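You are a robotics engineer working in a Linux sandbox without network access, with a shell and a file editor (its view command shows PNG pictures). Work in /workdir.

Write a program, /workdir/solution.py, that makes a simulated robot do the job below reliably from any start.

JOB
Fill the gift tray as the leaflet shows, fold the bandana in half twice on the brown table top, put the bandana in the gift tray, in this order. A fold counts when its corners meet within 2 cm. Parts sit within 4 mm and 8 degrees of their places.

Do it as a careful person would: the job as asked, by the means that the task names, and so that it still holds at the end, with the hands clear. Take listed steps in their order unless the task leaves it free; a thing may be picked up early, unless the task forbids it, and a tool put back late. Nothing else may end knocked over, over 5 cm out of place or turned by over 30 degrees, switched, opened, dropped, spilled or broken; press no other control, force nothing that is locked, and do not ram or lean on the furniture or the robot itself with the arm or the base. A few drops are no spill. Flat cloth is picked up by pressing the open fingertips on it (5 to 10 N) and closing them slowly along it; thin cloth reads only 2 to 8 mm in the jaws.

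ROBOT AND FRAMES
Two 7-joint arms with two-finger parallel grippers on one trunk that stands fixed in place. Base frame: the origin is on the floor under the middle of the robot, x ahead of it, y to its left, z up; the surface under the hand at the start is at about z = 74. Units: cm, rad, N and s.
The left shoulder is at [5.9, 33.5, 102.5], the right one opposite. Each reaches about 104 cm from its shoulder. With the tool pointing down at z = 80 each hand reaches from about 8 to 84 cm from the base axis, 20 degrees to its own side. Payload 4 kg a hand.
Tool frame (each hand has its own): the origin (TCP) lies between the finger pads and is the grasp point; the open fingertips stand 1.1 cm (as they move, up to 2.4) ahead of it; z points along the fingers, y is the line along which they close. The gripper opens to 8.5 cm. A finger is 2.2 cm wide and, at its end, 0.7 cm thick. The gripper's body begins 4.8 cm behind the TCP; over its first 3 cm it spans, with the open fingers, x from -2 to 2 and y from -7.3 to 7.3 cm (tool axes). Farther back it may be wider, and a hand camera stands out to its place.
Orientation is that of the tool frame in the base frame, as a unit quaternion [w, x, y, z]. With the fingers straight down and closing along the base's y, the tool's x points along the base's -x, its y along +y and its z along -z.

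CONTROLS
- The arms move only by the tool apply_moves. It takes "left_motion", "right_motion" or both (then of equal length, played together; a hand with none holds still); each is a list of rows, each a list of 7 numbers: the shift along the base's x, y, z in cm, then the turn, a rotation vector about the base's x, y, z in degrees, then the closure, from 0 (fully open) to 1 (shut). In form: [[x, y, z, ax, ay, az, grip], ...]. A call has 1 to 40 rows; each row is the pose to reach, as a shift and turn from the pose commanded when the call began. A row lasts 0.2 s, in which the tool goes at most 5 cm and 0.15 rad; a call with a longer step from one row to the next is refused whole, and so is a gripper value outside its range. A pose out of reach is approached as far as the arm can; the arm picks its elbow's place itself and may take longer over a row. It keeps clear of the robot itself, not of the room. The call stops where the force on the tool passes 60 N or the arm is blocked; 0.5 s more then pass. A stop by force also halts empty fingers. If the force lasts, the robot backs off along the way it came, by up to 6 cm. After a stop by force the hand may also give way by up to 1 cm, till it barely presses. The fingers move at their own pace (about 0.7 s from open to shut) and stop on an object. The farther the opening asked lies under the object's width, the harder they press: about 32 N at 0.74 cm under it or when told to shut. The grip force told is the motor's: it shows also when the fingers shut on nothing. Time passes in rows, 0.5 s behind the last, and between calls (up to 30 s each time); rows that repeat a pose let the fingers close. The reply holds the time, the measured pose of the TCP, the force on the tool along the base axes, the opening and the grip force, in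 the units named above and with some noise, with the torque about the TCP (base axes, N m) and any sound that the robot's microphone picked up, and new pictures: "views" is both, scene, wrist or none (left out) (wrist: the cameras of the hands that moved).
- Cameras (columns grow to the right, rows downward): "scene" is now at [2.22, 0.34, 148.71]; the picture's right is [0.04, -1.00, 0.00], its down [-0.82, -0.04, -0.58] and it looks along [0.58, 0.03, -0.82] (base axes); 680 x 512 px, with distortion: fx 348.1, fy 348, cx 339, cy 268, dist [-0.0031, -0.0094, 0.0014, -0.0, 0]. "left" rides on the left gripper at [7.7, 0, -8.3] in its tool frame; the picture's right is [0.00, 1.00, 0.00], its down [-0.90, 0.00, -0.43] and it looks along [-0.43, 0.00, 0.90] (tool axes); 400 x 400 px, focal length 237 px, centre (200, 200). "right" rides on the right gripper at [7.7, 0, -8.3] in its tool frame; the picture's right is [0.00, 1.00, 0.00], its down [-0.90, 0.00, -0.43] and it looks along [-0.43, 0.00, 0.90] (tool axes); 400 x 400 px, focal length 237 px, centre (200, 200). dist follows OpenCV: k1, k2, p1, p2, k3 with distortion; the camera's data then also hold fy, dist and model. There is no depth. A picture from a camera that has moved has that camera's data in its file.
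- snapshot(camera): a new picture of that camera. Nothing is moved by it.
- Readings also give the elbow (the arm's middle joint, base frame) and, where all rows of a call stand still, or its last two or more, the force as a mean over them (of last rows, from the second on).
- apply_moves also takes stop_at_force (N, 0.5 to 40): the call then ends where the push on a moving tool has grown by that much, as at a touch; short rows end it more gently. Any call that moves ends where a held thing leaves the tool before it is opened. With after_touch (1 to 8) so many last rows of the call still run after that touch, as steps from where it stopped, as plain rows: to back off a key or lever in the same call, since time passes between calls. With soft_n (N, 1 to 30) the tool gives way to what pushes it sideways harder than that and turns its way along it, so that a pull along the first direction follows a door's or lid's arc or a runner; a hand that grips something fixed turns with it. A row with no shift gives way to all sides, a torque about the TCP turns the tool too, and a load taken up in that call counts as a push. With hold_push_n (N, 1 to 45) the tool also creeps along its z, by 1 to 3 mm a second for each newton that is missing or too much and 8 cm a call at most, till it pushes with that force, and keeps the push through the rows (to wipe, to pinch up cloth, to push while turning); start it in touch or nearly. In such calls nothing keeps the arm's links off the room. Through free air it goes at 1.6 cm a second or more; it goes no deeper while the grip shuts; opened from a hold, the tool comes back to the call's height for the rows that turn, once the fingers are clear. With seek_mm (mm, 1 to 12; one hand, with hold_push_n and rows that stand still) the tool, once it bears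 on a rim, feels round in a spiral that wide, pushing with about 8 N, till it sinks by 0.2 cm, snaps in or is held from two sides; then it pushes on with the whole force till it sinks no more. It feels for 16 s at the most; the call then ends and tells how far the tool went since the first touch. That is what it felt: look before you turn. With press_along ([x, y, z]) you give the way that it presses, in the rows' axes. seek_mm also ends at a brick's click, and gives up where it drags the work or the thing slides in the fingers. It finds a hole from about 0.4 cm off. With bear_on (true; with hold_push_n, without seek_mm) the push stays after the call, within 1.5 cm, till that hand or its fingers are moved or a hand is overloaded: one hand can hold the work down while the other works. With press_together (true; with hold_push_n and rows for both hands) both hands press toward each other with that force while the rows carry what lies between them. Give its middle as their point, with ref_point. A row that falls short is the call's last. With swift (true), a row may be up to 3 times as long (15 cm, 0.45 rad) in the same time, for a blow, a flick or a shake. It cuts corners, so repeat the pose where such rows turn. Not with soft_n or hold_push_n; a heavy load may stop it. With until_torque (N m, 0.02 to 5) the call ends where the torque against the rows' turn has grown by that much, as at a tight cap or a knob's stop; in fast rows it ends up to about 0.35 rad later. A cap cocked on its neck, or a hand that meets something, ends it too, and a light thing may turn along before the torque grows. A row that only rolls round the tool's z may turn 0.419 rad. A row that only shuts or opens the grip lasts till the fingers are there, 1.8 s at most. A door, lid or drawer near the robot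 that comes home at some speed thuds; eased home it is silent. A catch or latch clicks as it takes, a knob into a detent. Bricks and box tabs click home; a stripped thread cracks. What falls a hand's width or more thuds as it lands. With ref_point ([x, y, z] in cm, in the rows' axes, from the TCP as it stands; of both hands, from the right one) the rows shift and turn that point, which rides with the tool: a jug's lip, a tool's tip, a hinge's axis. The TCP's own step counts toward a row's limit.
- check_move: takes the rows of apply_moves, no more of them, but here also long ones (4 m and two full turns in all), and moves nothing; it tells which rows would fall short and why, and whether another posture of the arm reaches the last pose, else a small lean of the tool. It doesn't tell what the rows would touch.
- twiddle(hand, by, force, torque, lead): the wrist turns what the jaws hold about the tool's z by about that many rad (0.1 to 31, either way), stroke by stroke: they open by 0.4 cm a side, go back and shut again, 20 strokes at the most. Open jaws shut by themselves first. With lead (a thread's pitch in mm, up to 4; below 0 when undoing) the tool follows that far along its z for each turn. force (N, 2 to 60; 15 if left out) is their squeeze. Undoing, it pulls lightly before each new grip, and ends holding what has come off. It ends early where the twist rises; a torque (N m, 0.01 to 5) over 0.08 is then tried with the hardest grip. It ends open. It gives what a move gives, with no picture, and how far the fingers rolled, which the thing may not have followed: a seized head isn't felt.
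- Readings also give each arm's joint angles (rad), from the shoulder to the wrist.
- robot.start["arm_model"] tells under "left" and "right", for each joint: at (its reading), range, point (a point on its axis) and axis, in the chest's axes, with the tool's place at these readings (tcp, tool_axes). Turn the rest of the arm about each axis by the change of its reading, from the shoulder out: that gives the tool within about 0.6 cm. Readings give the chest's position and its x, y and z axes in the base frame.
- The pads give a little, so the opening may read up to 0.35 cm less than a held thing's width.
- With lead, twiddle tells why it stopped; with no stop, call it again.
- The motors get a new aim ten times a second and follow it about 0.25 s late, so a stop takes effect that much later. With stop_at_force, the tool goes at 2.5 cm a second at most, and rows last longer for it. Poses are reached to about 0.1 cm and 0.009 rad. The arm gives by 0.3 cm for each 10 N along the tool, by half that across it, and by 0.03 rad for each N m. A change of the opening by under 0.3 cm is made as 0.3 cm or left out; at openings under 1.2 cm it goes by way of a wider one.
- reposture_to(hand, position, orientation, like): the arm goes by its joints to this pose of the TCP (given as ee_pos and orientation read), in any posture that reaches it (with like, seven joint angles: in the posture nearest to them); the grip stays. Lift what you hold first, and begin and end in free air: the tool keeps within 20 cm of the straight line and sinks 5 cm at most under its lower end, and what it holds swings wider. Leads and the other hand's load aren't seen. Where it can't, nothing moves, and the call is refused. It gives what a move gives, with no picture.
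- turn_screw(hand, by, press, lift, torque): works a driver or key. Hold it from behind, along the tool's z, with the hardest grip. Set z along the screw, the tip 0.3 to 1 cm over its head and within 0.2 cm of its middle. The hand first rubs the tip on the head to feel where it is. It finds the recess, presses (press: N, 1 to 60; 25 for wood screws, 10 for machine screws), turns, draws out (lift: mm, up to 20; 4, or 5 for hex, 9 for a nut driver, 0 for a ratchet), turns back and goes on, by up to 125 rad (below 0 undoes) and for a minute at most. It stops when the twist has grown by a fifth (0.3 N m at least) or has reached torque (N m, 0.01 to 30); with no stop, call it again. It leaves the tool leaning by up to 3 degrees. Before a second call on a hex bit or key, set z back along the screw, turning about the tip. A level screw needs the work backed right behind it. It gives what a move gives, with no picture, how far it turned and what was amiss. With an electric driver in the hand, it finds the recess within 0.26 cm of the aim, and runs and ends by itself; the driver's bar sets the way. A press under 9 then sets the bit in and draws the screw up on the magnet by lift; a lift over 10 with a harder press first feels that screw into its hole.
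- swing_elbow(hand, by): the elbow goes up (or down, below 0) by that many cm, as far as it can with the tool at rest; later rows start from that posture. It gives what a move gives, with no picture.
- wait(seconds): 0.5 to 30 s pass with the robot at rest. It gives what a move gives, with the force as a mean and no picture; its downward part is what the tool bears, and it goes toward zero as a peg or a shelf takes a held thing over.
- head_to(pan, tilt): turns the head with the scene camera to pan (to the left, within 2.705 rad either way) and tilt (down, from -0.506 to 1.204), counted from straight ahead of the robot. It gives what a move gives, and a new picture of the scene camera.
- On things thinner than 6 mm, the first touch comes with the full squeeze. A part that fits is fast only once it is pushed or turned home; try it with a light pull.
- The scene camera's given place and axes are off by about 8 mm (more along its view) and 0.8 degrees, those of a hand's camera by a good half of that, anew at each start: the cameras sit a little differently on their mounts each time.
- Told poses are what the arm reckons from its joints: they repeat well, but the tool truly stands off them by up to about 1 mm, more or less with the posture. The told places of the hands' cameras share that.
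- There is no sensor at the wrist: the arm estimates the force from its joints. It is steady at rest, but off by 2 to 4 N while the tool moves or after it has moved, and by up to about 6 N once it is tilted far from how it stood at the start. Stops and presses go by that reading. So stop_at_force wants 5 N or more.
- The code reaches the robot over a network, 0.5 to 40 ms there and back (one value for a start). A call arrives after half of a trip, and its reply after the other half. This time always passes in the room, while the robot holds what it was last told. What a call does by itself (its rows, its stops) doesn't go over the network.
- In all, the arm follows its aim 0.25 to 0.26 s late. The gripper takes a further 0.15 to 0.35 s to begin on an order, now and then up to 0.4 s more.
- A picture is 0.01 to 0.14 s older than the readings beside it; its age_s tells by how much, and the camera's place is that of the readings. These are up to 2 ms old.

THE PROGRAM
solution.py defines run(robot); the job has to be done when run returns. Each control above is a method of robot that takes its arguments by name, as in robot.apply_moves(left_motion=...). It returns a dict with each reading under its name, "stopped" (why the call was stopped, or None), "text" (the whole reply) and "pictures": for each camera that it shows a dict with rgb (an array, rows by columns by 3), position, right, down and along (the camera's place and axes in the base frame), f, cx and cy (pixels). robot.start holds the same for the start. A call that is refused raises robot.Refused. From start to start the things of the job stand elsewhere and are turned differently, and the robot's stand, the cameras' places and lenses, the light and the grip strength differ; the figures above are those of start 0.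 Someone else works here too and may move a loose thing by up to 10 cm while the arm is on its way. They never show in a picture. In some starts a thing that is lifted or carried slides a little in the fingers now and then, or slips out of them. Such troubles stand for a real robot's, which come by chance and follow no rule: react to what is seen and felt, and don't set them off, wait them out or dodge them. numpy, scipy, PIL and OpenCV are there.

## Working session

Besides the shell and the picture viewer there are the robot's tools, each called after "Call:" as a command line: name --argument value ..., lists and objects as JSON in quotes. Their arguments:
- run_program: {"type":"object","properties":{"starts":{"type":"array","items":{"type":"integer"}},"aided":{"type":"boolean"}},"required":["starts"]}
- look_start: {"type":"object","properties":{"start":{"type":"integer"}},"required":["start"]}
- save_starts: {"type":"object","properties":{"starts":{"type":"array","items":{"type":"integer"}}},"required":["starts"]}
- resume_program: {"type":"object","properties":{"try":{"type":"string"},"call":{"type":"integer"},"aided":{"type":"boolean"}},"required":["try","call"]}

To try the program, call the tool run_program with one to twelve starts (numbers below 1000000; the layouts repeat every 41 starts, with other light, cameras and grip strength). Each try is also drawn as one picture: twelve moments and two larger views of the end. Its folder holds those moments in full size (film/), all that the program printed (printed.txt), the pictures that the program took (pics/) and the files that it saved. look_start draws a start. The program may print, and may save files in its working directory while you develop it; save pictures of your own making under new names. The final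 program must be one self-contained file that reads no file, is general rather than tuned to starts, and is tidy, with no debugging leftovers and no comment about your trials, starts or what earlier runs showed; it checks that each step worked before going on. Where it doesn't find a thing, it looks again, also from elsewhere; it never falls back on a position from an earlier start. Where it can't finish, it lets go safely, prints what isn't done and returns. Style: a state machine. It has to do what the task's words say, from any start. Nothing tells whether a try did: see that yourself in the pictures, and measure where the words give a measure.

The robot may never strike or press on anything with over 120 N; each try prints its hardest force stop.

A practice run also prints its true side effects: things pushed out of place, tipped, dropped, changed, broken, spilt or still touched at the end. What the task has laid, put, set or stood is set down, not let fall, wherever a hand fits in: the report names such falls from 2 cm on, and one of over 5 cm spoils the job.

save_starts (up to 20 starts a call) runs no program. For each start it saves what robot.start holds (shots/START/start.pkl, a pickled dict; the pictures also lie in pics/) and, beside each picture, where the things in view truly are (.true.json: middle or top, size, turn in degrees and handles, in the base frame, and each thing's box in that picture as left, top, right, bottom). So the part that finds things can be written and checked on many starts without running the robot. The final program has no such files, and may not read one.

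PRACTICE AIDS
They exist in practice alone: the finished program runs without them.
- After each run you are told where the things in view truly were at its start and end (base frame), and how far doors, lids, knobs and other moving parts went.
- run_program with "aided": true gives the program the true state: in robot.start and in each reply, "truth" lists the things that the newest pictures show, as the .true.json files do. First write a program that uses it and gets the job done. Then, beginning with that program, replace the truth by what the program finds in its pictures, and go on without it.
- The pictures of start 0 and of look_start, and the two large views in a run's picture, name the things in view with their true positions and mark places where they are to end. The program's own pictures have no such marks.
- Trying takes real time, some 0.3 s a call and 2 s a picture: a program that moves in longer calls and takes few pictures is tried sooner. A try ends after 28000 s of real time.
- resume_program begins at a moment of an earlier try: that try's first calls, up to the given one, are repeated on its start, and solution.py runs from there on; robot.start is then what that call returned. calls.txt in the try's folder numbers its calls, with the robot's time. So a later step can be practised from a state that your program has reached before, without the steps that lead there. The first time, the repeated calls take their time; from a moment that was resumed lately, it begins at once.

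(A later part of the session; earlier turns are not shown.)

```bash
cd /workdir; cat src/d_motion.py src/e_scene.py
```

```text
# ---------------------------------------------------------------- moving

HANDS, WIDE_OPEN = ('left', 'right'), 8.5
FINGERS_DOWN = np.diag([-1., 1., -1.])
WRIST_TO_TCP, ARM_SPAN = 30.95, (28., 71.5)        # the span from shoulder to wrist in which the arm works well
RESTING_JOINTS = [-.4, .35, .9, 1.7, -.3, 1.2, .3]


class Trouble(Exception):
    """A step that did not work."""


class Stance:
    """A tool pose as its TCP, its yaw (counted on past a full turn) and the lean of the fingers, with the opening."""

    def __init__(self, p, yaw, lean=(0, 0), opening=WIDE_OPEN):
        self.p, self.yaw, self.lean, self.opening = vec(*p), float(yaw), vec(*lean[:2]), opening

    @classmethod
    def of(cls, tool, near_yaw, opening):
        fingers = tool.R[:, 2]
        lean = level(fingers) * angle_between(fingers, -UP)
        upright = turn(np.cross(lean, UP)).T @ tool.R @ FINGERS_DOWN
        return cls(tool.p, nearest_turn(heading(upright[:, 0]), near_yaw), lean, opening)

    @classmethod
    def by_tips(cls, tips, yaw, lean, opening):
        stance = cls(tips, yaw, lean, opening)
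        return stance.but(by=-stance.tool.R[:, 2] * tip_reach(opening))

    @property
    def tool(self):
        return Frame(self.p, turn((self.lean[1], -self.lean[0], 0)) @ turn((0, 0, self.yaw)) @ FINGERS_DOWN)

    def but(self, by=(0, 0, 0), z=None, opening=None):
        p = self.p + by
        return Stance(p if z is None else at_height(p, z), self.yaw, self.lean, self.opening if opening is None else opening)

    def mix(self, other, t):
        return Stance(self.p + (other.p - self.p) * t, self.yaw + (other.yaw - self.yaw) * t,
                      self.lean + (other.lean - self.lean) * t, self.opening + (other.opening - self.opening) * t)

    def steps_to(self, other, step):
        turning = np.hypot(other.yaw - self.yaw, 1.3 * norm(other.lean - self.lean))
        return max(1, int(np.ceil(max(norm(other.p - self.p) / step, turning / min(8, 3 + 4 * step)) - 1e-6)))


class Arm:
    """The kinematics of one arm, to try a way in thought before going it."""

    def __init__(self, start, hand):
        model, chest = start['arm_model'][hand], Frame(start['chest position'], np.array(start['chest axes']).T)
        self.zero, self.range = vec(*model['at']), np.array(model['range'])
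        self.pivots, self.axes = chest(model['point']), [unit(chest.R @ axis) for axis in model['axis']]
        self.tool = chest @ Frame(model['tcp'], Rotation.from_matrix(np.array(model['tool_axes']).T).as_matrix())
        self.shoulder = vec(5.9, 33.5 if hand == 'left' else -33.5, 102.5)

    def bearing(self, p):
        return heading(p - self.shoulder)

    def span(self, tool):
        return norm(tool.p - WRIST_TO_TCP * tool.R[:, 2] - self.shoulder)

    def stance(self, tool, opening):
        """The stance of this tool pose that keeps the last joint nearest to its middle."""
        return Stance.of(tool, self.bearing(tool.p) + 180, opening)

    def braced(self, stance, push):
        """The stance to ask for so that the arm, which gives up and outward, takes this one under a downward push."""
        outward = level(stance.p - self.shoulder) * push
        return Stance(stance.p - .024 * outward - .075 * push * UP, stance.yaw, stance.lean - .05 * outward[:2], stance.opening)

    def forward(self, q):
        R, shift, pivots, axes = np.eye(3), np.zeros(3), [], []
        for pivot, axis, angle in zip(self.pivots, self.axes, q - self.zero):
            pivots.append(R @ pivot + shift)
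            axes.append(R @ axis)
            R = R @ cv2.Rodrigues(axis * angle)[0]
            shift = pivots[-1] - R @ pivot
        p = R @ self.tool.p + shift
        return p, R @ self.tool.R, np.vstack([np.cross(axes, p - np.array(pivots)).T, 30 * np.array(axes).T])

    def follow(self, q, stances):
        """The joint angles at the end of a way through these stances; None where the arm can't go it."""
        q = vec(*q)
        slack = np.minimum(np.minimum(q - self.range[:, 0], self.range[:, 1] - q) - .03, .08)
        for a, b in zip(stances, stances[1:]):
            n = int(np.ceil(a.steps_to(b, 5) / 2))
            for goal in (a.mix(b, (k + 1) / n).tool for k in range(n)):
                for _ in range(10):
                    p, R, J = self.forward(q)
                    miss = np.r_[goal.p - p, 30 * cv2.Rodrigues(goal.R @ R.T)[0].ravel()]
                    if norm(miss) < .15:
                        break
                    q += J.T @ np.linalg.solve(J @ J.T + .5 * np.eye(6), miss * min(1, 6 / norm(miss)))
                else:
                    return None
                if (q < self.range[:, 0] + slack).any() or (q > self.range[:, 1] - slack).any():
                    return None
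        return q


class Body:
    """The robot: its arms, its cameras and its latest readings."""

    def __init__(self, robot):
        self.robot, self.reading = robot, robot.start
        self.arms = {hand: Arm(robot.start, hand) for hand in HANDS}
        self.cameras = {name: Camera() for name in HANDS + ('scene',)}
        self.asked = {hand: WIDE_OPEN for hand in HANDS}

    def joints(self, hand):
        return self.reading[hand + '_joint angles']

    def width(self, hand):
        return self.reading[hand + '_gripper_width']

    def holds(self, hand):
        return self.reading[hand + '_grasp_force'] > 3 and self.width(hand) > .12

    def tool(self, hand):
        w, x, y, z = self.reading[hand + '_orientation']
        return Frame(self.reading[hand + '_ee_pos'], Rotation.from_quat([x, y, z, w]).as_matrix())

    def stance(self, hand):
        tool, roll = self.tool(hand), np.degrees(self.joints(hand)[6]) * (1 if hand == 'right' else -1)
        return Stance.of(tool, self.arms[hand].bearing(tool.p) + 180 + roll, self.asked[hand])

    def can_go(self, hand, way):
        return self.arms[hand].follow(self.joints(hand), [self.stance(hand)] + way) is not None

    def view(self, name):
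        self.reading = {**self.reading, **self.robot.snapshot(camera=name)}
        picture, camera = self.reading['pictures'][name], self.cameras[name]
        if name in HANDS:
            return View(picture, camera, self.tool(name), self.width(name))
        return View(picture, camera, limbs=np.vstack([self.limbs(hand) for hand in HANDS]))

    def limbs(self, hand):
        """Points along an arm, from the trunk to the hand."""
        shoulder, tool = self.arms[hand].shoulder, self.tool(hand)
        joints = [shoulder * (0, .3, 1), shoulder, self.reading[hand + '_elbow'], tool((0, 0, -WRIST_TO_TCP)), tool((0, 0, -5))]
        return np.vstack([np.linspace(a, b, 12) for a, b in zip(joints, joints[1:])])

    def go(self, ways, step=4.5, rest=0, **options):
        """Takes each hand through its list of stances, all in step. Tells why the move was stopped, or None."""
        rows, last = {hand: [] for hand in ways}, {hand: self.stance(hand) for hand in ways}
        for goals in zip(*ways.values()):
            n = max(last[hand].steps_to(goal, step) for hand, goal in zip(ways, goals))
            for hand, goal in zip(ways, goals):
                rows[hand] += [last[hand].mix(goal, (k + 1) / n) for k in range(n)]
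                last[hand] = goal
        rows = {hand: rows[hand] + [last[hand]] * rest for hand in ways}
        while any(rows.values()):
            now = {hand: self.stance(hand) for hand in ways}
            n = min(sum(1 for _ in itertools.takewhile(lambda s: abs(s.yaw - now[hand].yaw) < 160, rows[hand][:40])) for hand in ways)
            stopped = self.send({hand: rows[hand][:n] for hand in ways}, options)
            if stopped:
                return stopped
            if not options and any(norm(self.tool(hand).p - rows[hand][n - 1].p) > 1.5 for hand in ways):
                return 'the arm fell short'
            rows = {hand: rows[hand][n:] for hand in ways}
        return None

    def motions(self, rows):
        tools = {hand: self.tool(hand) for hand in rows}
        return {hand + '_motion': [[*(s.p - tool.p).tolist(), *turn_of(s.tool.R @ tool.R.T).tolist(),
                                    float(np.clip(1 - s.opening / WIDE_OPEN, 0, 1))] for s in rows[hand]] for hand, tool in tools.items()}

    def send(self, rows, options):
        self.reading = self.robot.apply_moves(**self.motions(rows), **options)
        self.asked.update({hand: stances[-1].opening for hand, stances in rows.items()})
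        return self.reading['stopped']

    def can_go_together(self, ways):
        """Asks the robot whether the arms can go these ways in step without meeting."""
        text = self.robot.check_move(**self.motions(ways))['text']
        print('  check', text[:200])  #D
        return 'every row is in reach' in text

    def move(self, hand, *way, **settings):
        """A move through free air, which has to arrive."""
        stopped = self.go({hand: way}, **settings)
        if stopped:
            raise Trouble(f'the {hand} hand was stopped: {stopped}')

    def reposture(self, hand, stance):
        """Takes an arm by its joints to a stance at its side, which also undoes any winding up of its joints."""
        x, y, z, w = Rotation.from_matrix(stance.tool.R).as_quat().tolist()
        self.reading = self.robot.reposture_to(hand=hand, position=stance.p.tolist(), orientation=[w, x, y, z], like=RESTING_JOINTS)

    def grip(self, hand, opening):
        return self.go({hand: [self.stance(hand).but(opening=opening)]})


# ---------------------------------------------------------------- knowing where things are

CRUISE = 89.                                        # the TCP's height on its way over the table
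PARTS = ('divider', 'insert', 'yellow', 'green', 'blue', 'pink', 'pot', 'gold ring', 'silver ring')


def hand_points(opening):
    """Points on the fingers, and on the rest of the hand with its camera, in the tool frame."""
    fingers = []
    for back in (0, .6, 1.3, 2, 2.8, 3.6, 4.4, 5.2, 6, 7):
        thick, half = np.interp(back, (0, 3.6, 4.6, 6), (.75, 1.45, 2.6, 3.1)), np.interp(back, (3.2, 4.2), (1.1, 1.9))
        fingers += [(x * half, side * (opening / 2 + y * thick), tip_reach(opening) - back)
                    for x in (-1, 0, 1) for y in (0, .5, 1) for side in (-1, 1)]
    palm = list(itertools.product((-2, 0, 2), (-2, 0, 2), (-4.8,))) + list(itertools.product((-4, 0, 4), (-6.5, -3, 0, 3, 6.5), (-8,)))
    camera = list(itertools.product((5.8, 7.7, 9.7), (-1.8, 0, 1.8), (-7.5, -11)))
    wrist = [(7.5 * x, 5 * y, z) for x, y, _ in map(towards, range(0, 360, 30)) for z in (-13, -18, -24)]
    return np.array(fingers), np.array(palm + camera + wrist, float)


def in_reach_of_view(spots):
    return (np.abs(spots[:, 0] - 70) < 45) & (np.abs(spots[:, 1] + 8) < 78)


class Scene:
    """Where the things are, and the looks and ways by which the hands find them."""

    def __init__(self, body):
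        self.body, self.things = body, make_things()
        self.placed, self.hosts = {}, {}            # each thing's pose, and for a seated part what it sits in
        self.last_seen = {}
        self.tray, self.insert, self.leaflet = (self.things[name] for name in ('tray', 'insert', 'leaflet'))

    def others(self, *things):
        return {thing: pose for thing, pose in self.placed.items() if thing not in things}

    def put(self, thing, pose):
        """Notes a thing's new pose; what sits in it goes along."""
        if thing in self.placed:
            change = pose @ self.placed[thing].inv
            for rider in [rider for rider, host in self.hosts.items() if host is thing]:
                self.put(rider, change @ self.placed[rider])
        self.placed[thing] = pose

    def riders(self, thing):
        direct = [rider for rider, host in self.hosts.items() if host is thing]
        return direct + [further for rider in direct for further in self.riders(rider)]

    def clearance(self, points, *ignored):
        """The least distance from the points to any thing but the ignored ones, up to 3 cm."""
        least, middle = 3., points.mean(0)
        extent = norm((points - middle)[:, :2], axis=1).max()
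        for thing, pose in self.others(*ignored).items():
            if thing is self.leaflet or norm((pose.p - middle)[:2]) < extent + thing.radius + 5:
                least = min(least, thing.distance(points, pose).min())
        return least

    def floor(self, spots):
        """The height of what a thing would rest on at these places: the tray's floor or the table."""
        if self.tray not in self.placed:
            return TABLE
        local = self.placed[self.tray].inv(np.c_[spots[:, :2], np.zeros(len(spots))])
        return TABLE + TRAY_WALL * (np.abs(local[:, :2]) < np.divide(TRAY_SIZE, 2)).all(1)

    def on_table(self, points):
        """Whether the points lie over the stretch of table that the things first took up."""
        return all(cv2.pointPolygonTest(self.table, p, False) > 0 for p in points[:, :2].astype(float).tolist())

    def on_bare_table(self, points):
        return self.on_table(points) and all(cv2.pointPolygonTest(self.cloth_outline, p, True) < -3 for p in points[:, :2].astype(float).tolist())

    # ---- ways

    def off_the_leaflet(self, stance):
        """The stance, drawn back from the leaflet far enough for the hand to turn there."""
        if self.leaflet not in self.placed:
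            return stance
        pose = self.placed[self.leaflet]
        offset, back = stance.p - pose.p, level(pose.R[:, 2])
        near = offset @ back + 13 - .45 * (stance.p[2] - 8 - TABLE)
        return stance.but(by=-back * near) if near > 0 and abs(offset @ pose.R[:, 0]) < 36 else stance

    def way(self, start, goal, cruise=CRUISE):
        """Up, across and down from one stance to another."""
        low, high = (stance.but(z=max(stance.p[2], cruise)) for stance in (start, goal))
        way = [low, self.off_the_leaflet(low), self.off_the_leaflet(high).but(opening=goal.opening), high, goal]
        return [b for a, b in zip([start] + way, way) if norm(a.p - b.p) + abs(a.yaw - b.yaw) > .05] or [goal]

    def travel(self, hand, goal, cruise=CRUISE, rest=1):
        self.body.move(hand, *self.way(self.body.stance(hand), goal, cruise), rest=rest)

    def park(self, *hands):
        """Takes hands out to their sides, clear of the things and of the head's view."""
        for hand in hands:
            now, p = self.body.stance(hand), vec(26, 68 if hand == 'left' else -68, 100)
            clear = self.off_the_leaflet(now.but(z=94)).but(z=max(now.p[2], 94))
            if norm(clear.p - now.p) > 2:
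                self.body.go({hand: self.way(now, clear)})
            self.body.reposture(hand, Stance(p, self.body.arms[hand].bearing(p) + 180))

    def look(self, point, height, yaw=None, hand='right'):
        """A picture from over a point, with the wrist turned as near to yaw (from the arm's bearing) as it can be."""
        arm, now = self.body.arms[hand], self.body.stance(hand)
        bearing, outward = arm.bearing(point), level(point - arm.shoulder)
        yaw = np.clip(now.yaw - bearing, 50, 310) if yaw is None else yaw
        for lean, spin in sorted(itertools.product((0, 10, 20, 30, 40, 50, -15), (0, 30, -30, 70, -70, 120, -120)),
                                 key=lambda choice: 2.5 * abs(choice[0]) + abs(choice[1])):
            stance = Stance(point, bearing + yaw + spin, outward * lean, now.opening)
            stance = stance.but(by=-stance.tool.R[:, 2] * height)
            if (ARM_SPAN[0] < arm.span(stance.tool) < ARM_SPAN[1]
                    and self.clearance(stance.tool(np.vstack(hand_points(now.opening)))) > 2
                    and self.body.can_go(hand, self.way(now, stance))):
                self.travel(hand, stance)
                return self.body.view(hand)
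        raise Trouble('there is no place to look from')

    # ---- finding

    def settle(self, views, thing, pose):
        """A resting thing's pose refined on the edges in the pictures, how many of them agree, and their share."""
        def refined(start):
            placed = {**self.placed, thing: start}
            placed.update({rider: start @ self.placed[thing].inv @ self.placed[rider] for rider in self.riders(thing)})
            agreeing, share = fit(views, placed, {thing: (start, ON_THE_TABLE)})[thing]
            return placed[thing], agreeing, share

        best = refined(pose)
        for _ in range(2):
            if not .3 < best[2] < .9:
                break
            shifts = [best[0].R @ towards(angle) * thing.grain / 2 for angle in range(0, 360, 90)]
            other = max((refined(best[0].shifted(at_height(shift, 0))) for shift in shifts), key=lambda result: result[1])
            if other[1] < 1.1 * best[1]:
                break
            best = other
        return best

    def find(self, thing, views, near=None, within=14., lying=False):
        """Searches the pictures for a thing, and keeps its pose if it shows well enough."""
        finder, refuted = Finder(thing, views, self.others(thing, *self.riders(thing), *[self.tray] * lying)), []

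        def allowed(spots):
            chosen = in_reach_of_view(spots) if near is None else norm((spots - near)[:, :2], axis=1) < within
            return np.all([chosen] + [norm((spots - spot)[:, :2], axis=1) > thing.radius for spot in refuted], 0)

        for _ in range(3):
            found = finder.search(allowed, self.floor if thing is not self.tray else lambda spots: TABLE, thing.rests if lying else None)
            if found is None:
                break
            _, coloured, pose = found
            flips = sorted([pose, pose @ frame(yaw=180)], key=lambda flip: -flip.R[:, 0] @ self.placed.get(thing, pose).R[:, 0])
            flips = flips if thing is self.insert else flips[:1]
            pose, agreeing, share = max((self.settle(views, thing, p) for p in flips), key=lambda result: result[1])
            print('  found', thing.name, round(found[0]), round(found[1], 2), agreeing, round(share, 2), pose.p, round(heading(pose.R[:, 0]), 1))  #D
            if coloured > .35 and share > (.78 if views[0].camera.calibrated and thing is not self.tray else .5) and agreeing >= 12:
                self.put(thing, pose)
                return True
            refuted.append(pose.p)
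        return False

    def confirm(self, thing, view):
        """Whether the picture shows a thing where it is thought to be; if so, its pose is refined."""
        pose, agreeing, share = self.settle([view], thing, self.placed[thing])
        print('  confirm', thing.name, agreeing, round(share, 2), pose.p - self.placed[thing].p)  #D
        if agreeing < 15 or share < (.55 if thing is self.tray else .68):
            return False
        self.put(thing, pose)
        return True

    def update(self, view, wanted=None):
        """Checks the wanted part and the loose ones in plain view; one that has been moved is sought, or else forgotten."""
        for thing in [self.things[name] for name in PARTS]:
            if thing in self.placed and thing not in self.hosts:
                points = self.placed[thing](thing.points)
                plain = norm(points.mean(0) - view.eye.p) < 32 and view.sees(points, self.others(thing)).mean() > .7
                if (plain or thing is wanted) and not self.confirm(thing, view):
                    if not self.find(thing, [view], self.placed[thing].p):
                        print('! lost', thing.name)  #D
                        self.forget(thing, self.placed[thing].p)

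    def locate(self, thing):
        """Looks for a part from place after place: first where it was, then all over the table."""
        near, edge = self.last_seen.get(thing), self.table[:, 0, 0].min()
        places = [(vec(edge + 10 + 20 * row, 15 - 24 * k, TABLE), 26, 100 + 160 * ((row + k) % 2)) for row in (0, 1) for k in range(4)]
        places.sort(key=lambda place: norm(place[0] - (self.home if near is None else near)))
        views = []
        for point, height, yaw in ([] if near is None else [(near, 17, None), (near, 24, 130)]) + places:
            views.append(self.look(at_height(point, TABLE), height, yaw))
            if self.find(thing, views[-2:], lying=near is not None):
                return
        raise Trouble(f'the {thing.name} is nowhere to be seen')

    def track_tray(self):
        """Makes sure of the tray's place, and seeks it if it has been moved. Gives the picture that showed it."""
        for height, yaw in ((24, None), (30, 120), (30, 240)):
            view = self.look(self.placed[self.tray].p, height, yaw)
            if self.confirm(self.tray, view) or self.find(self.tray, [view], self.placed[self.tray].p):
                return view
        raise Trouble('the tray is not to be seen')

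    def forget(self, thing, near):
        """Notes that a part is not where it should be, and about where to seek it."""
        self.placed.pop(thing, None)
        self.hosts.pop(thing, None)
        self.last_seen[thing] = near

    def overview(self):
        """Finds the large things from the head, with both hands out of the way."""
        self.park(*HANDS)
        large = [self.things[name] for name in ('insert', 'divider', 'tray')]
        for pan, tilt in ((-.1, .95), (-.45, .85), (.25, 1.05)):
            self.body.robot.head_to(pan=pan, tilt=tilt)
            view = self.body.view('scene')
            if all([thing in self.placed or self.find(thing, [view]) for thing in large]):
                leaflet = find_leaflet(view, self.placed)
                if leaflet:
                    self.placed[self.leaflet] = leaflet
                    return view
        raise Trouble('not found: ' + ', '.join(thing.name for thing in large + [self.leaflet] if thing not in self.placed))

    def calibrate(self, views, things):
        """Finds the error of a camera's mount from its pictures of large things."""
        camera, matches = views[0].camera, []
        rough = dict(self.placed)
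        for view, thing in itertools.product(views, things):
            kept = self.placed[thing]
            if view.sees(kept(thing.points), {}).mean() > .75 and self.find(thing, [view], kept.p, 4):
                if angle_between(self.placed[thing].R[:, 0], rough[thing].R[:, 0]) < 8:
                    matches.append(Match(view, thing, self.placed, 1))
                else:
                    self.placed[thing] = kept
        priors = {thing: (self.placed[thing], ON_THE_TABLE) for thing in things}
        for sigma in (40, 10, 3):
            solve(matches, self.placed, priors, sigma, camera)
        camera.calibrated = True
        for thing in things:
            fit(views, self.placed, priors, camera, (3, 2))
            self.placed[thing] = self.settle(views, thing, self.placed[thing])[0]
        return fit(views, self.placed, priors, camera, (3, 2, 1.4, 1, 1))

    def survey(self, attempt):
        """Finds all things to a fraction of a millimetre, and the error of the right hand's camera with them."""
        self.placed, self.body.cameras['right'] = {}, Camera()
        overview = self.overview()
        middle, tray = self.placed[self.insert].p, self.placed[self.tray].p
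        self.home = middle
        looks = (tray, 27, 170), (middle + (-3, -3, 0), 28, 80), (middle, 14, 110), (middle, 14, 250), (middle + (-3, 8, 0), 28, 280)
        views = [self.look(point, height, yaw + 25 * attempt * (-1) ** attempt) for point, height, yaw in looks]
        views[0].take_colours_from(self.placed[self.tray])
        result = self.calibrate(views, [self.insert, self.tray, self.things['divider']])
        print('mount', views[0].camera.mount, [(t.name, r) for t, r in result.items()])  #D
        if min(share for _, share in result.values()) < .55:
            raise Trouble('the pictures do not agree with one another')
        ribs = rib_signs(views, self.placed, self.tray)
        print('ribs', ribs)  #D
        if ribs < 1:
            self.placed[self.tray] = self.placed[self.tray].turned((0, 0, 180))
        for name in ('green', 'blue', 'pink', 'yellow', 'pot', 'gold ring', 'silver ring'):
            self.find(self.things[name], views)
        known = [thing for thing in self.placed if thing is not self.leaflet]
        fit(views, self.placed, {thing: (self.placed[thing], ON_THE_TABLE) for thing in known}, views[0].camera, (2, 1.4, 1))
        print('mount', views[0].camera.mount)  #D
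        self.map_table(overview)

    def map_table(self, overview):
        _, labels, blobs, _ = cv2.connectedComponentsWithStats(overview.cloth().astype(np.uint8))
        rows, columns = np.nonzero(labels == 1 + blobs[1:, cv2.CC_STAT_AREA].argmax())
        cloth = overview.ground(np.c_[columns, rows], TABLE)
        self.cloth_middle, far = cloth.mean(0), self.placed[self.leaflet].p[0]
        taken = np.vstack([cloth, (far, *self.cloth_middle[1:]), self.placed[self.leaflet].p]
                          + [pose(thing.points) for thing, pose in self.others(self.leaflet).items()])
        self.cloth_outline, self.table = (cv2.convexHull(points[:, :2].astype(np.float32)) for points in (cloth, taken))
        grid = np.array(list(itertools.product(range(25, 90, 3), range(-80, 30, 3), [TABLE])))
        self.table_spots = np.array([spot for spot in grid if self.on_bare_table(spot[None])])
```

```bash
cd /workdir; cat src/f_parts.py
```

```text
# ---------------------------------------------------------------- handling the parts

PAD_DEPTH = .9                                      # a part is held this far behind the fingertips
EASY_REACH = 68.                                    # from the shoulder, with the fingers straight down
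SLACK, RELEASE = 1.6, 1.1                           # how much wider than a part the fingers open to take and to leave it


class Seat:
    """Where a part belongs: its host, its pose there, how deep it goes in and how far above the floor it is let go."""

    def __init__(self, host, pose, depth, early=0.):
        self.host, self.pose, self.depth, self.early = host, pose, depth, early


SEATS = {
    'divider': Seat('tray', frame(0, SLOT_Y, TRAY_WALL), TRAY_HEIGHT - TRAY_WALL),
    'insert': Seat('tray', frame(0, INSERT_Y, TRAY_WALL), TRAY_HEIGHT - TRAY_WALL, early=1.1),   # no finger fits beside it
    **{name: Seat('insert', frame(x, 0, INSERT_TOP - POCKET_DEPTH), POCKET_DEPTH) for name, x in POCKET_X.items()},
    'pot': Seat('insert', frame(WELL_X, 0, INSERT_TOP - WELL_DEPTH), WELL_DEPTH),
    'gold ring': Seat('insert', frame(PEG_X, 0, INSERT_TOP), PEG_TOP - INSERT_TOP),
    'silver ring': Seat('insert', frame(PEG_X, 0, INSERT_TOP + RING_HEIGHT), PEG_TOP - INSERT_TOP - RING_HEIGHT)}



def lead_in(name, attempt):
    """The poses by which a part passes the rim of its seat, from where its foot is level with that rim."""
    if name == 'divider':
        # One end, then the other, sweeps across its slot as it sinks; the first end is kept against its wall.
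        end, poses = vec(-10.45, 0, 0), []
        for t in np.linspace(0, 1, 37):
            poses.append(Frame((.2, .22 * np.sin(6 * np.pi * t), .25 - .7 * t), turn((0, -3, 0))))
        for t in np.linspace(0, 1, 37):
            poses.append(Frame((-.2 - .2 * t, 0, -.45 - .1 * t), turn((0, 2.2 * (t - 1), .7 * np.sin(6 * np.pi * t)))))
        return [Frame(end) @ pose @ Frame(-end) for pose in poses]
    if name == 'insert':
        # Its outer edge dips in first and is laid against the wall, which leaves the other one clear of the ribs.
        edge = vec(0, 2.8, 0)
        return [Frame(edge + (0, y, z), turn((roll, 0, 0))) @ Frame(-edge)
                for y, z, roll in ((-.15, 1, -6), (-.15, -.3, -6), (.35, -.35, -6), (.45, -.8, 0))]
    aside = towards(135 * attempt) * min(.04 * attempt, .16)
    return [Frame(aside + z * UP) for z in (.4, -.5)]


# Where a part may be gripped: the point between the pads, the line they close along, the width, and a cost.
ALONG, ACROSS = vec(1, 0, 0), vec(0, 1, 0)
GRIPS = {
    'divider': [((x, 0, z), ACROSS, 1.2, cost + z - 1.9) for x, cost in ((-2.2, 0), (-4.5, 1), (2.5, 2.5), (5, 3.5)) for z in (1.9, 2.6)],
    'insert': [((x, 0, z), side * ACROSS, 5.6, abs(x) / 3 + 3.65 - z) for x in (0, 2, -2, 4, -4) for z in (3.65, 2.5) for side in (1, -1)],
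    **dict.fromkeys(POCKET_X, [((0, 0, 2.85), ACROSS, 1.6, 0), ((0, 0, 3.15), ACROSS, 1.6, .5),
                               ((0, 0, 2), ACROSS, 1.6, 1), ((0, 0, 2.4), ALONG, 2.4, 1.5)]),
    'pot': [((0, 0, 2.75), ACROSS, 3.2, 0), ((0, 0, 3.05), ACROSS, 3.2, .7), ((0, 0, 1.9), ACROSS, 3.2, 1)],
    **dict.fromkeys(('gold ring', 'silver ring'), [((0, 0, 1.15), ACROSS, 2.6, 0), ((0, 0, 1.45), ACROSS, 2.6, .8),
                                                   ((0, 0, 1.7), ACROSS, 2.6, 2)])}


AS_TAKEN, SLID = ((.2, .06, .04), (.4, .5, .5)), ((.04, .06, .5), (.4, 2, .5))   # how a part may sit in the fingers


class Plan:
    """How a part is taken and where it goes: the tool in the part's frame at either end, and the spin of the part."""

    def __init__(self, thing, width, hold, taking, spin, goal):
        self.thing, self.width, self.hold, self.taking, self.spin, self.goal = thing, width, hold, taking, spin, goal
        self.final = False                          # whether the goal is the part's seat
        self.squeeze = 0 if thing.name == 'divider' else width - .35    # the others are held gently: the insert would crush
        self.opening = min(width + SLACK + angle_between(hold.R[:, 1], taking.R[:, 1]) / 25, WIDE_OPEN)


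class Planner:
    """Chooses how the right hand grips a thing so that it can both take it and leave it."""

    def __init__(self, body, scene):
        self.body, self.scene, self.arm = body, scene, body.arms['right']

    def strain(self, tool):
        """How awkward a tool pose is for the arm."""
        lean, span = angle_between(tool.R[:, 2], -UP), max(self.arm.span(tool), self.arm.span(tool.shifted(7 * UP)))
        if lean > 52 or span > ARM_SPAN[1] or self.arm.span(tool) < ARM_SPAN[0]:
            return np.inf
        twist = (heading(-tool.R[:, 0]) - self.arm.bearing(tool.p)) % 360 - 180
        return (lean / 18) ** 2 + (twist / 140) ** 4 + max(span - 68, 0) / 3

    def crowding(self, thing, pose, tool, openings):
        """How near the hand comes to the table and to other things as it goes in and out."""
        fingers, rest = (np.vstack(group) for group in zip(*map(hand_points, openings)))
        points = tool(np.vstack([fingers, rest]))
        swept = np.vstack([points, points + 2 * UP, points + 4.5 * UP, points - 2.5 * tool.R[:, 2], points - 5 * tool.R[:, 2]])
        room = min(self.scene.clearance(swept, thing), thing.distance(tool(rest), pose).min())
        return np.inf if min(room, points[:, 2].min() - TABLE) < .12 else .25 / room

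    def holds(self, thing):
        """The ways to hold a thing: cost, the tool in the thing's frame, and the width between the pads."""
        upright = self.scene.placed[thing].R[2, 2] > .8
        for (point, closing, width, cost), back in itertools.product(GRIPS[thing.name], (0,) if upright else (0, .5, 1)):
            for angle in (0, 10, -10, 20, -20, 30, -30, 45, -45, 60, -60, 90, -90, 120, -120, 135, -135, 180):
                fingers = turn(closing * angle) @ -UP
                axes = np.c_[np.cross(closing, fingers), closing, fingers]
                yield cost + back, Frame(point + fingers * (PAD_DEPTH - back - tip_reach(width)), axes), width
        if thing.name == 'insert':
            # At the end of the arm's reach the fingers lean across it: one lies on its upper edge, the other's tip on its side.
            for x, side, skew in itertools.product((0, 3, -3), (1, -1), (10, -10, 18, -18)):
                axes = turn((skew, 0, 0)) @ frame(yaw=90 - 90 * side).R @ FINGERS_DOWN
                down = PAD_DEPTH + 5.6 * np.sin(np.radians(abs(skew)))
                tips = vec(x, -2.8 * np.sign(skew), INSERT_TOP - down)
                width = 5.6 * np.cos(np.radians(skew)) + down * np.sin(np.radians(abs(skew)))
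                yield 2 + abs(x) / 3, Frame(tips + axes @ (0, side * np.sign(skew) * width / 2, -tip_reach(width)), axes), width

    def takings(self, thing, hold, width):
        """The tool poses that lead to a hold, with their costs: the narrow divider squares itself to leaning fingers."""
        pivot = Frame((0, 0, tip_reach(width) - PAD_DEPTH))
        return [(hold @ pivot.turned((skew, 0, 0)) @ pivot.inv, 2 * bool(skew) + abs(skew) / 8)
                for skew in ((0, 12, -12, 22, -22, 32, -32) if thing.name == 'divider' else (0,))]

    def devise(self, thing, goals):
        """The easiest plan that takes a part to one of the goals (pose, cost); None if there is none."""
        pose, queue, order = self.scene.placed[thing], [], itertools.count()
        for cost, hold, width in self.holds(thing):
            picks = sorted(((c + self.strain(pose @ frame(yaw=spin) @ taking), spin, taking) for spin in thing.spins
                            for taking, c in self.takings(thing, hold, width)), key=lambda entry: entry[0])
            if picks[0][0] < np.inf:
                places = sorted(((c + 1.5 * self.strain(goal @ hold), goal) for goal, c in goals), key=lambda entry: entry[0])
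                heapq.heappush(queue, (cost + picks[0][0] + places[0][0], next(order), (cost, hold, width, picks, places)))
        tried = 0
        while queue and queue[0][0] < np.inf and tried < 60:
            total, _, entry = heapq.heappop(queue)
            if isinstance(entry, Plan):
                tried += 1
                if self.body.can_go('right', self.way_of(entry)):
                    print('  plan', thing.name, round(total, 1), entry.hold.p, 'lean', *[s.lean for s in self.stances(entry)], 'yaw', *[round(s.yaw) for s in self.stances(entry)])  #D
                    return entry
                continue
            cost, hold, width, picks, places = entry
            places = [(c + self.crowding(thing, goal, goal @ hold, (width, width + RELEASE)), goal) for c, goal in places[:16] if c < np.inf]
            for c, spin, taking in picks[:16] if min(c for c, _ in places) < np.inf else []:
                plans = [(d, Plan(thing, width, hold, taking, spin, goal)) for d, goal in places if c + d < np.inf]
                if plans:
                    c += self.crowding(thing, pose, pose @ frame(yaw=spin) @ taking, (width, plans[0][1].opening))
                for d, plan in plans:
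                    take, leave = self.stances(plan)
                    heapq.heappush(queue, (cost + c + d + abs(take.yaw - leave.yaw) / 400, next(order), plan))
        return None

    def stances(self, plan):
        taken = self.scene.placed[plan.thing] @ frame(yaw=plan.spin)
        return self.arm.stance(taken @ plan.taking, plan.opening), self.arm.stance(plan.goal @ plan.hold, plan.squeeze)

    def way_of(self, plan):
        take, leave = self.stances(plan)
        before = take.but(by=-7 * take.tool.R[:, 2])
        return self.scene.way(self.body.stance('right'), before) + [take] + self.scene.way(take, leave)

    def seat_goals(self, thing):
        seat = SEATS[thing.name]
        pose = (self.scene.placed[self.scene.things[seat.host]] @ seat.pose).shifted(seat.early * UP)
        return [(pose @ frame(yaw=spin), 0) for spin in thing.spins]

    def free_goals(self, thing, rest=Frame()):
        """Free places in easy reach, on the table or in the tray, where a part may stand to be gripped anew."""
        scene, goals = self.scene, []
        spots = np.vstack([scene.table_spots, scene.placed[scene.tray]((0, BED_Y, 0))])
        for spot, z in zip(spots, scene.floor(spots)):
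            cost = (norm((spot - self.arm.shoulder)[:2]) - 52) ** 2 / 80
            for yaw in range(0, 360, 30) if cost < 3 and scene.clearance(at_height(spot, TABLE + 2)[None], thing) > 2.9 else ():
                pose = frame(spot[0], spot[1], z, yaw) @ rest
                points = pose(thing.points[::3])
                room = scene.clearance(at_level(points, TABLE + 2.5), thing)
                if room > 1.5 and scene.on_bare_table(points):
                    goals.append((pose, cost + 6 / room))
        return sorted(goals, key=lambda goal: goal[1])[:72]


class Handler(Planner):
    """Picks and places rigid things with the right hand."""

    def __init__(self, body, scene):
        super().__init__(body, scene)
        self.plan = self.grip = None                # grip: the held part in the tool frame

    def take(self, plan):
        """Looks at the part once more from close by, and grips and lifts it. False if it has to be planned anew."""
        body, scene, thing = self.body, self.scene, plan.thing
        take, expected = self.stances(plan)[0], scene.placed[thing]
        scene.travel('right', take.but(by=-7 * take.tool.R[:, 2]))
        scene.update(body.view('right'), thing)
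        pose = scene.placed.get(thing)
        if pose is None or norm(pose.p - expected.p) > .7 or norm(turn_of(pose.R @ expected.R.T)) > 8:
            return False
        pose = pose @ frame(yaw=plan.spin)
        take = Stance.of(pose @ plan.taking, take.yaw, take.opening)
        body.move('right', take.but(by=-4 * take.tool.R[:, 2]))
        body.go({'right': [take]}, step=.5, rest=1, stop_at_force=7)
        tool = body.tool('right')
        if norm(tool.p - take.p) < .45:
            body.grip('right', plan.squeeze)
        print('  take', tool.p - take.p, 'width', body.width('right'), body.reading['right_grasp_force'])  #D
        if not body.holds('right') or abs(body.width('right') - plan.width + .1) > .35:
            self.let_go(plan.opening, -take.tool.R[:, 2])
            return False
        squared = tool @ plan.taking.inv @ plan.hold
        self.plan, self.grip = plan, Frame(squared.inv(pose.p) * (1, 0, 1) + plan.hold.inv.p * ACROSS, plan.hold.R.T)
        del scene.placed[thing]
        body.move('right', body.stance('right').but(by=1.5 * UP), step=.75)
        return True

    def let_go(self, opening, away=UP):
        self.body.grip('right', opening)
        self.grip, stance = None, self.body.stance('right')
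        self.body.move('right', stance.but(by=2.5 * away), stance.but(by=7 * away), step=2, rest=1)

    def inspect(self, view):
        """Measures how the part sits in the fingers: as it was, or slid down or swung about the pads since."""
        thing, tool, pose = self.plan.thing, view.tool, view.tool @ self.grip
        if not self.body.holds('right'):
            raise Trouble(f'the {thing.name} has slipped from the fingers')
        axes = np.c_[np.cross(tool.R[:, 1], UP), tool.R[:, 1], UP]

        def fitted(start, play):
            placed = {**self.scene.placed, thing: start}
            shifts, turns = play[0], np.multiply(play[1], (1, .05 if thing.name == 'divider' else 1, 1))
            return (*fit([view], placed, {thing: (start, freedom(shifts, turns, axes))})[thing], placed[thing])

        best = fitted(pose, AS_TAKEN)
        if best[1] < .7 or norm(best[2].p - pose.p) > .2:
            pads = tool @ Frame((0, 0, tip_reach(self.plan.width) - PAD_DEPTH))
            starts = [((pads @ Frame(R=turn((0, swing, 0))) @ pads.inv @ pose).shifted(-drop * UP), abs(swing) + 10 * drop)
                      for swing in (0, 7, -7, 16, -16, 28, -28) for drop in (0, .45, .9)]
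            fits = [(fitted(start, SLID), change) for start, change in starts]
            slid = max(fits, key=lambda entry: entry[0][0] * (1 - entry[1] / 150))[0]
            print('  slid?', best[:2], slid[:2])  #D
            best = slid if slid[0] > .9 * best[0] else best
        grip = self.grip  #D
        if best[1] > .55:
            self.grip = tool.inv @ best[2]
        print('  held', best[0], round(best[1], 2), self.grip.p - grip.p, turn_of(self.grip.R @ grip.R.T))  #D

    def measure(self, host):
        """Fits the held part and its host in the same picture, so that the camera's errors drop out."""
        scene, view = self.scene, self.body.view('right')
        self.inspect(view)
        placed = {**scene.placed, self.plan.thing: view.tool @ self.grip}
        agreeing, share = fit([view], placed, {host: (placed[host], freedom((.3, .3, .05), (.1, .1, 2)))})[host]
        print('  host', agreeing, round(share, 2), placed[host].p - scene.placed[host].p, turn_of(placed[host].R @ scene.placed[host].R.T))  #D
        if agreeing >= 20 and share > .65:
            scene.put(host, placed[host])
        return share > .5

    def stance_for(self, pose):
        """The stance that has the held part at this pose."""
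        return Stance.of(pose @ self.grip.inv, self.arm.stance(self.plan.goal @ self.plan.hold, 0).yaw, self.plan.squeeze)

    def touch_down(self, pose, force=6):
        """Lowers the held part on a pose until it bears. Tells how far above that pose it then is."""
        goal = self.stance_for(pose)
        self.body.go({'right': [goal.but(by=-.5 * UP)]}, step=.25, stop_at_force=force)
        return self.body.tool('right').p[2] - goal.p[2]

    def felt(self, short):
        """Takes note that the held part hangs lower than was thought."""
        self.grip = self.grip.shifted(self.body.tool('right').R.T @ (-short * UP))

    def can_leave(self, goal):
        tool, width = goal @ self.grip.inv, self.plan.width
        return self.strain(tool) + self.crowding(self.plan.thing, goal, tool, (width, width + RELEASE)) < np.inf

    def set_down(self):
        """Stands the held part on a free place."""
        scene, plan, thing = self.scene, self.plan, self.plan.thing
        self.body.move('right', self.body.stance('right').but(z=CRUISE), rest=1)
        self.inspect(self.body.view('right'))
        goals = sorted(self.free_goals(thing), key=lambda goal: goal[1] + self.strain(goal[0] @ self.grip.inv))
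        for plan.goal in [plan.goal] * (not plan.final) + [goal for goal, _ in goals]:
            above = self.stance_for(plan.goal.shifted(2.5 * UP))
            if self.can_leave(plan.goal) and self.body.can_go('right', scene.way(self.body.stance('right'), above)):
                scene.travel('right', above)
                short = self.touch_down(plan.goal)
                print('! set down', thing.name, plan.goal.p, round(short, 2))  #D
                scene.placed[thing] = plan.goal
                return self.let_go(min(plan.width + SLACK, WIDE_OPEN))
        raise Trouble(f'there is no place to set the {thing.name} down')

    def level_divider(self, spin):
        """Presses the divider on the tray's end wall, which swings it level in the fingers and tells how low it hangs."""
        wall = self.scene.placed[self.scene.tray] @ frame(0, (TRAY_SIZE[1] - TRAY_WALL) / 2, TRAY_HEIGHT) @ spin
        self.grip = Frame(self.grip.p, self.plan.hold.R.T)
        self.scene.travel('right', self.stance_for(wall.shifted(4 * UP)))
        short = self.touch_down(wall.shifted(-.8 * UP), 18) - .8
        print('  level', round(short, 2), self.body.reading['right_force'])  #D
        self.felt(min(short + .3, .5))

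    def seat(self):
        """Carries the held part to its seat and sets it in. False if it is still held, and needs another grip."""
        body, scene, plan = self.body, self.scene, self.plan
        thing, seat = plan.thing, SEATS[plan.thing.name]
        host = scene.things[seat.host]
        spin, small = Frame(R=(scene.placed[host] @ seat.pose).R.T @ plan.goal.R), host is scene.insert

        def from_rim(pose):
            return (scene.placed[host] @ seat.pose).shifted(seat.depth * UP) @ spin @ pose

        for attempt in range(7 if small else 3):
            if thing.name == 'divider':
                if not attempt:
                    scene.travel('right', self.stance_for(from_rim(frame(z=10))))
                    self.measure(host)
                self.level_divider(spin)
            if not (attempt and small):
                scene.travel('right', self.stance_for(from_rim(frame(z=4 if small else 10))))
                if not self.measure(host):
                    raise Trouble(f'the {host.name} is not where it was')
            body.move('right', self.stance_for(from_rim(frame(z=1.5 if small else 2.5))), step=2, rest=1)
            if small:
                self.measure(host)
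            if not self.can_leave(from_rim(frame(z=seat.early - seat.depth))):
                print('! cannot leave', thing.name)  #D
                return False
            way = [self.stance_for(from_rim(pose)) for pose in lead_in(thing.name, attempt)]
            aside = (way[-1].p - self.stance_for(from_rim(Frame())).p) * (1, 1, 0)
            bottom = from_rim(frame(z=seat.early - seat.depth)).shifted(aside)
            if body.go({'right': way[:1]}, step=.4, rest=1, stop_at_force=6) or \
                    body.go({'right': way[1:]}, step=.15, stop_at_force=6 if small else 14):
                short = body.tool('right').p[2] - self.stance_for(bottom).p[2]
            else:
                short = self.touch_down(bottom.shifted(.5 * bool(seat.early) * UP)) + .5 * bool(seat.early)
                if .3 < short < .8:
                    short = self.touch_down(bottom.shifted(.5 * UP), 9) + .5
            print('  seat', thing.name, round(short, 2), body.reading['right_force'])  #D
            if short < .7:
                if not small:
                    scene.put(host, scene.placed[host].shifted(.7 * aside))
                scene.placed[thing], scene.hosts[thing] = scene.placed[host] @ seat.pose @ spin, host
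                self.let_go(plan.width + RELEASE)
                return True
            print('! rim', thing.name, attempt, round(short, 2))  #D
            if small and short > seat.depth - .1:
                self.felt(short - seat.depth + .05)
            body.move('right', self.stance_for(from_rim(frame(z=1.5 if small else 4))), step=1)
        return False

    def misfit(self, thing):
        """How far a part is off its seat, in the seat's axes, and by how many degrees it is turned or tipped from it."""
        seat = SEATS[thing.name]
        miss = (self.scene.placed[self.scene.things[seat.host]] @ seat.pose).inv @ self.scene.placed[thing]
        return miss.p, min(norm(turn_of(miss.R @ frame(yaw=spin).R)) for spin in thing.spins) * (len(thing.spins) < 3)

    def sits(self, thing, views):
        """Whether one of the pictures shows a part in its seat."""
        scene, expected = self.scene, self.scene.placed[thing]
        for view in views:
            scene.confirm(scene.hosts[thing], view)
            if scene.confirm(thing, view):
                shift, angle = self.misfit(thing)
                print('  sits', thing.name, shift, round(angle, 1))  #D
                if abs(shift[1]) < .3 and (angle < 1.5 if thing.name == 'divider' else angle < 8 and abs(shift[0]) < .6):
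                    return True
                scene.put(thing, expected)
        return False

    def looks_at(self, thing):
        """Pictures of a part that has just been left: from where the hand is, which won't do for the divider, and from the sides."""
        stance = self.body.stance('right')
        yaw = stance.yaw - self.arm.bearing(stance.p)
        if thing.name != 'divider':
            yield self.body.view('right')
        for spin in sorted((90, -90), key=lambda spin: abs(yaw + spin - 180)):
            yield self.scene.look(self.scene.placed[thing].p, 17, (yaw + spin) % 360)

    # ---- the tray

    def tray_shift(self):
        """The shortest free shift of the tray that brings all its places into easy reach; None if they are."""
        scene, pose = self.scene, self.scene.placed[self.scene.tray]
        places = pose([(POCKET_X['yellow'], INSERT_Y, 0), (PEG_X, INSERT_Y, 0)])
        outline = pose(scene.tray.edges[:, :3])

        def excess(shift):
            return norm((places + shift - self.arm.shoulder)[:, :2], axis=1).max() - EASY_REACH

        shifts = [length * towards(angle) for length in range(1, 17) for angle in range(100, 261, 10)]
        for shift in sorted(shifts, key=lambda s: norm(s) + 4 * max(excess(s), 0)) if excess(0) > 1.5 else ():
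            room = [scene.clearance(outline + t * shift, scene.tray, *scene.riders(scene.tray)) for t in np.linspace(0, 1, 5)]
            if min(room) > min(2.5, room[0] - .1):
                return shift
        return None

    def slide_tray(self, shift):
        """Takes the tray by a wall and slides it over the table."""
        body, scene, pose = self.body, self.scene, self.scene.placed[self.scene.tray]
        half, options = (np.array(TRAY_SIZE) - TRAY_WALL) / 2, []
        grips = [((side * half[0], y), 90) for side in (-1, 1) for y in (-10, -5, 0)]
        grips += [((x, side * half[1]), 0) for side in (-1, 1) for x in (-6, 0, 6)]
        for (point, yaw), flip in itertools.product(grips, (0, 180)):
            tool = pose @ Frame((*point, 1.3 + tip_reach(0)), frame(yaw=yaw + flip).R @ FINGERS_DOWN)
            lever = abs(np.cross(tool.p - pose.p, unit(shift))[2])
            cost = self.strain(tool) + self.strain(tool.shifted(shift)) + self.crowding(scene.tray, pose, tool, (2.4,)) + lever / 4
            options.append((cost, self.arm.stance(tool, 2.4)))
        for cost, stance in sorted(options, key=lambda option: option[0]):
            before = stance.but(by=7 * UP)
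            if cost < np.inf and body.can_go('right', scene.way(body.stance('right'), before) + [stance, stance.but(by=shift)]):
                scene.travel('right', before)
                if not scene.confirm(scene.tray, body.view('right')):
                    raise Trouble('the tray is not where it was')
                body.move('right', stance.but(by=3 * UP))
                if not body.go({'right': [stance]}, step=.5, stop_at_force=7):
                    body.grip('right', 0)
                    body.go({'right': [stance.but(by=shift, opening=0)]}, step=.8, rest=1)
                    scene.put(scene.tray, scene.placed[scene.tray].shifted((body.tool('right').p - stance.p) * (1, 1, 0)))
                self.let_go(2.4)
                return
        raise Trouble('the tray cannot be gripped')
```

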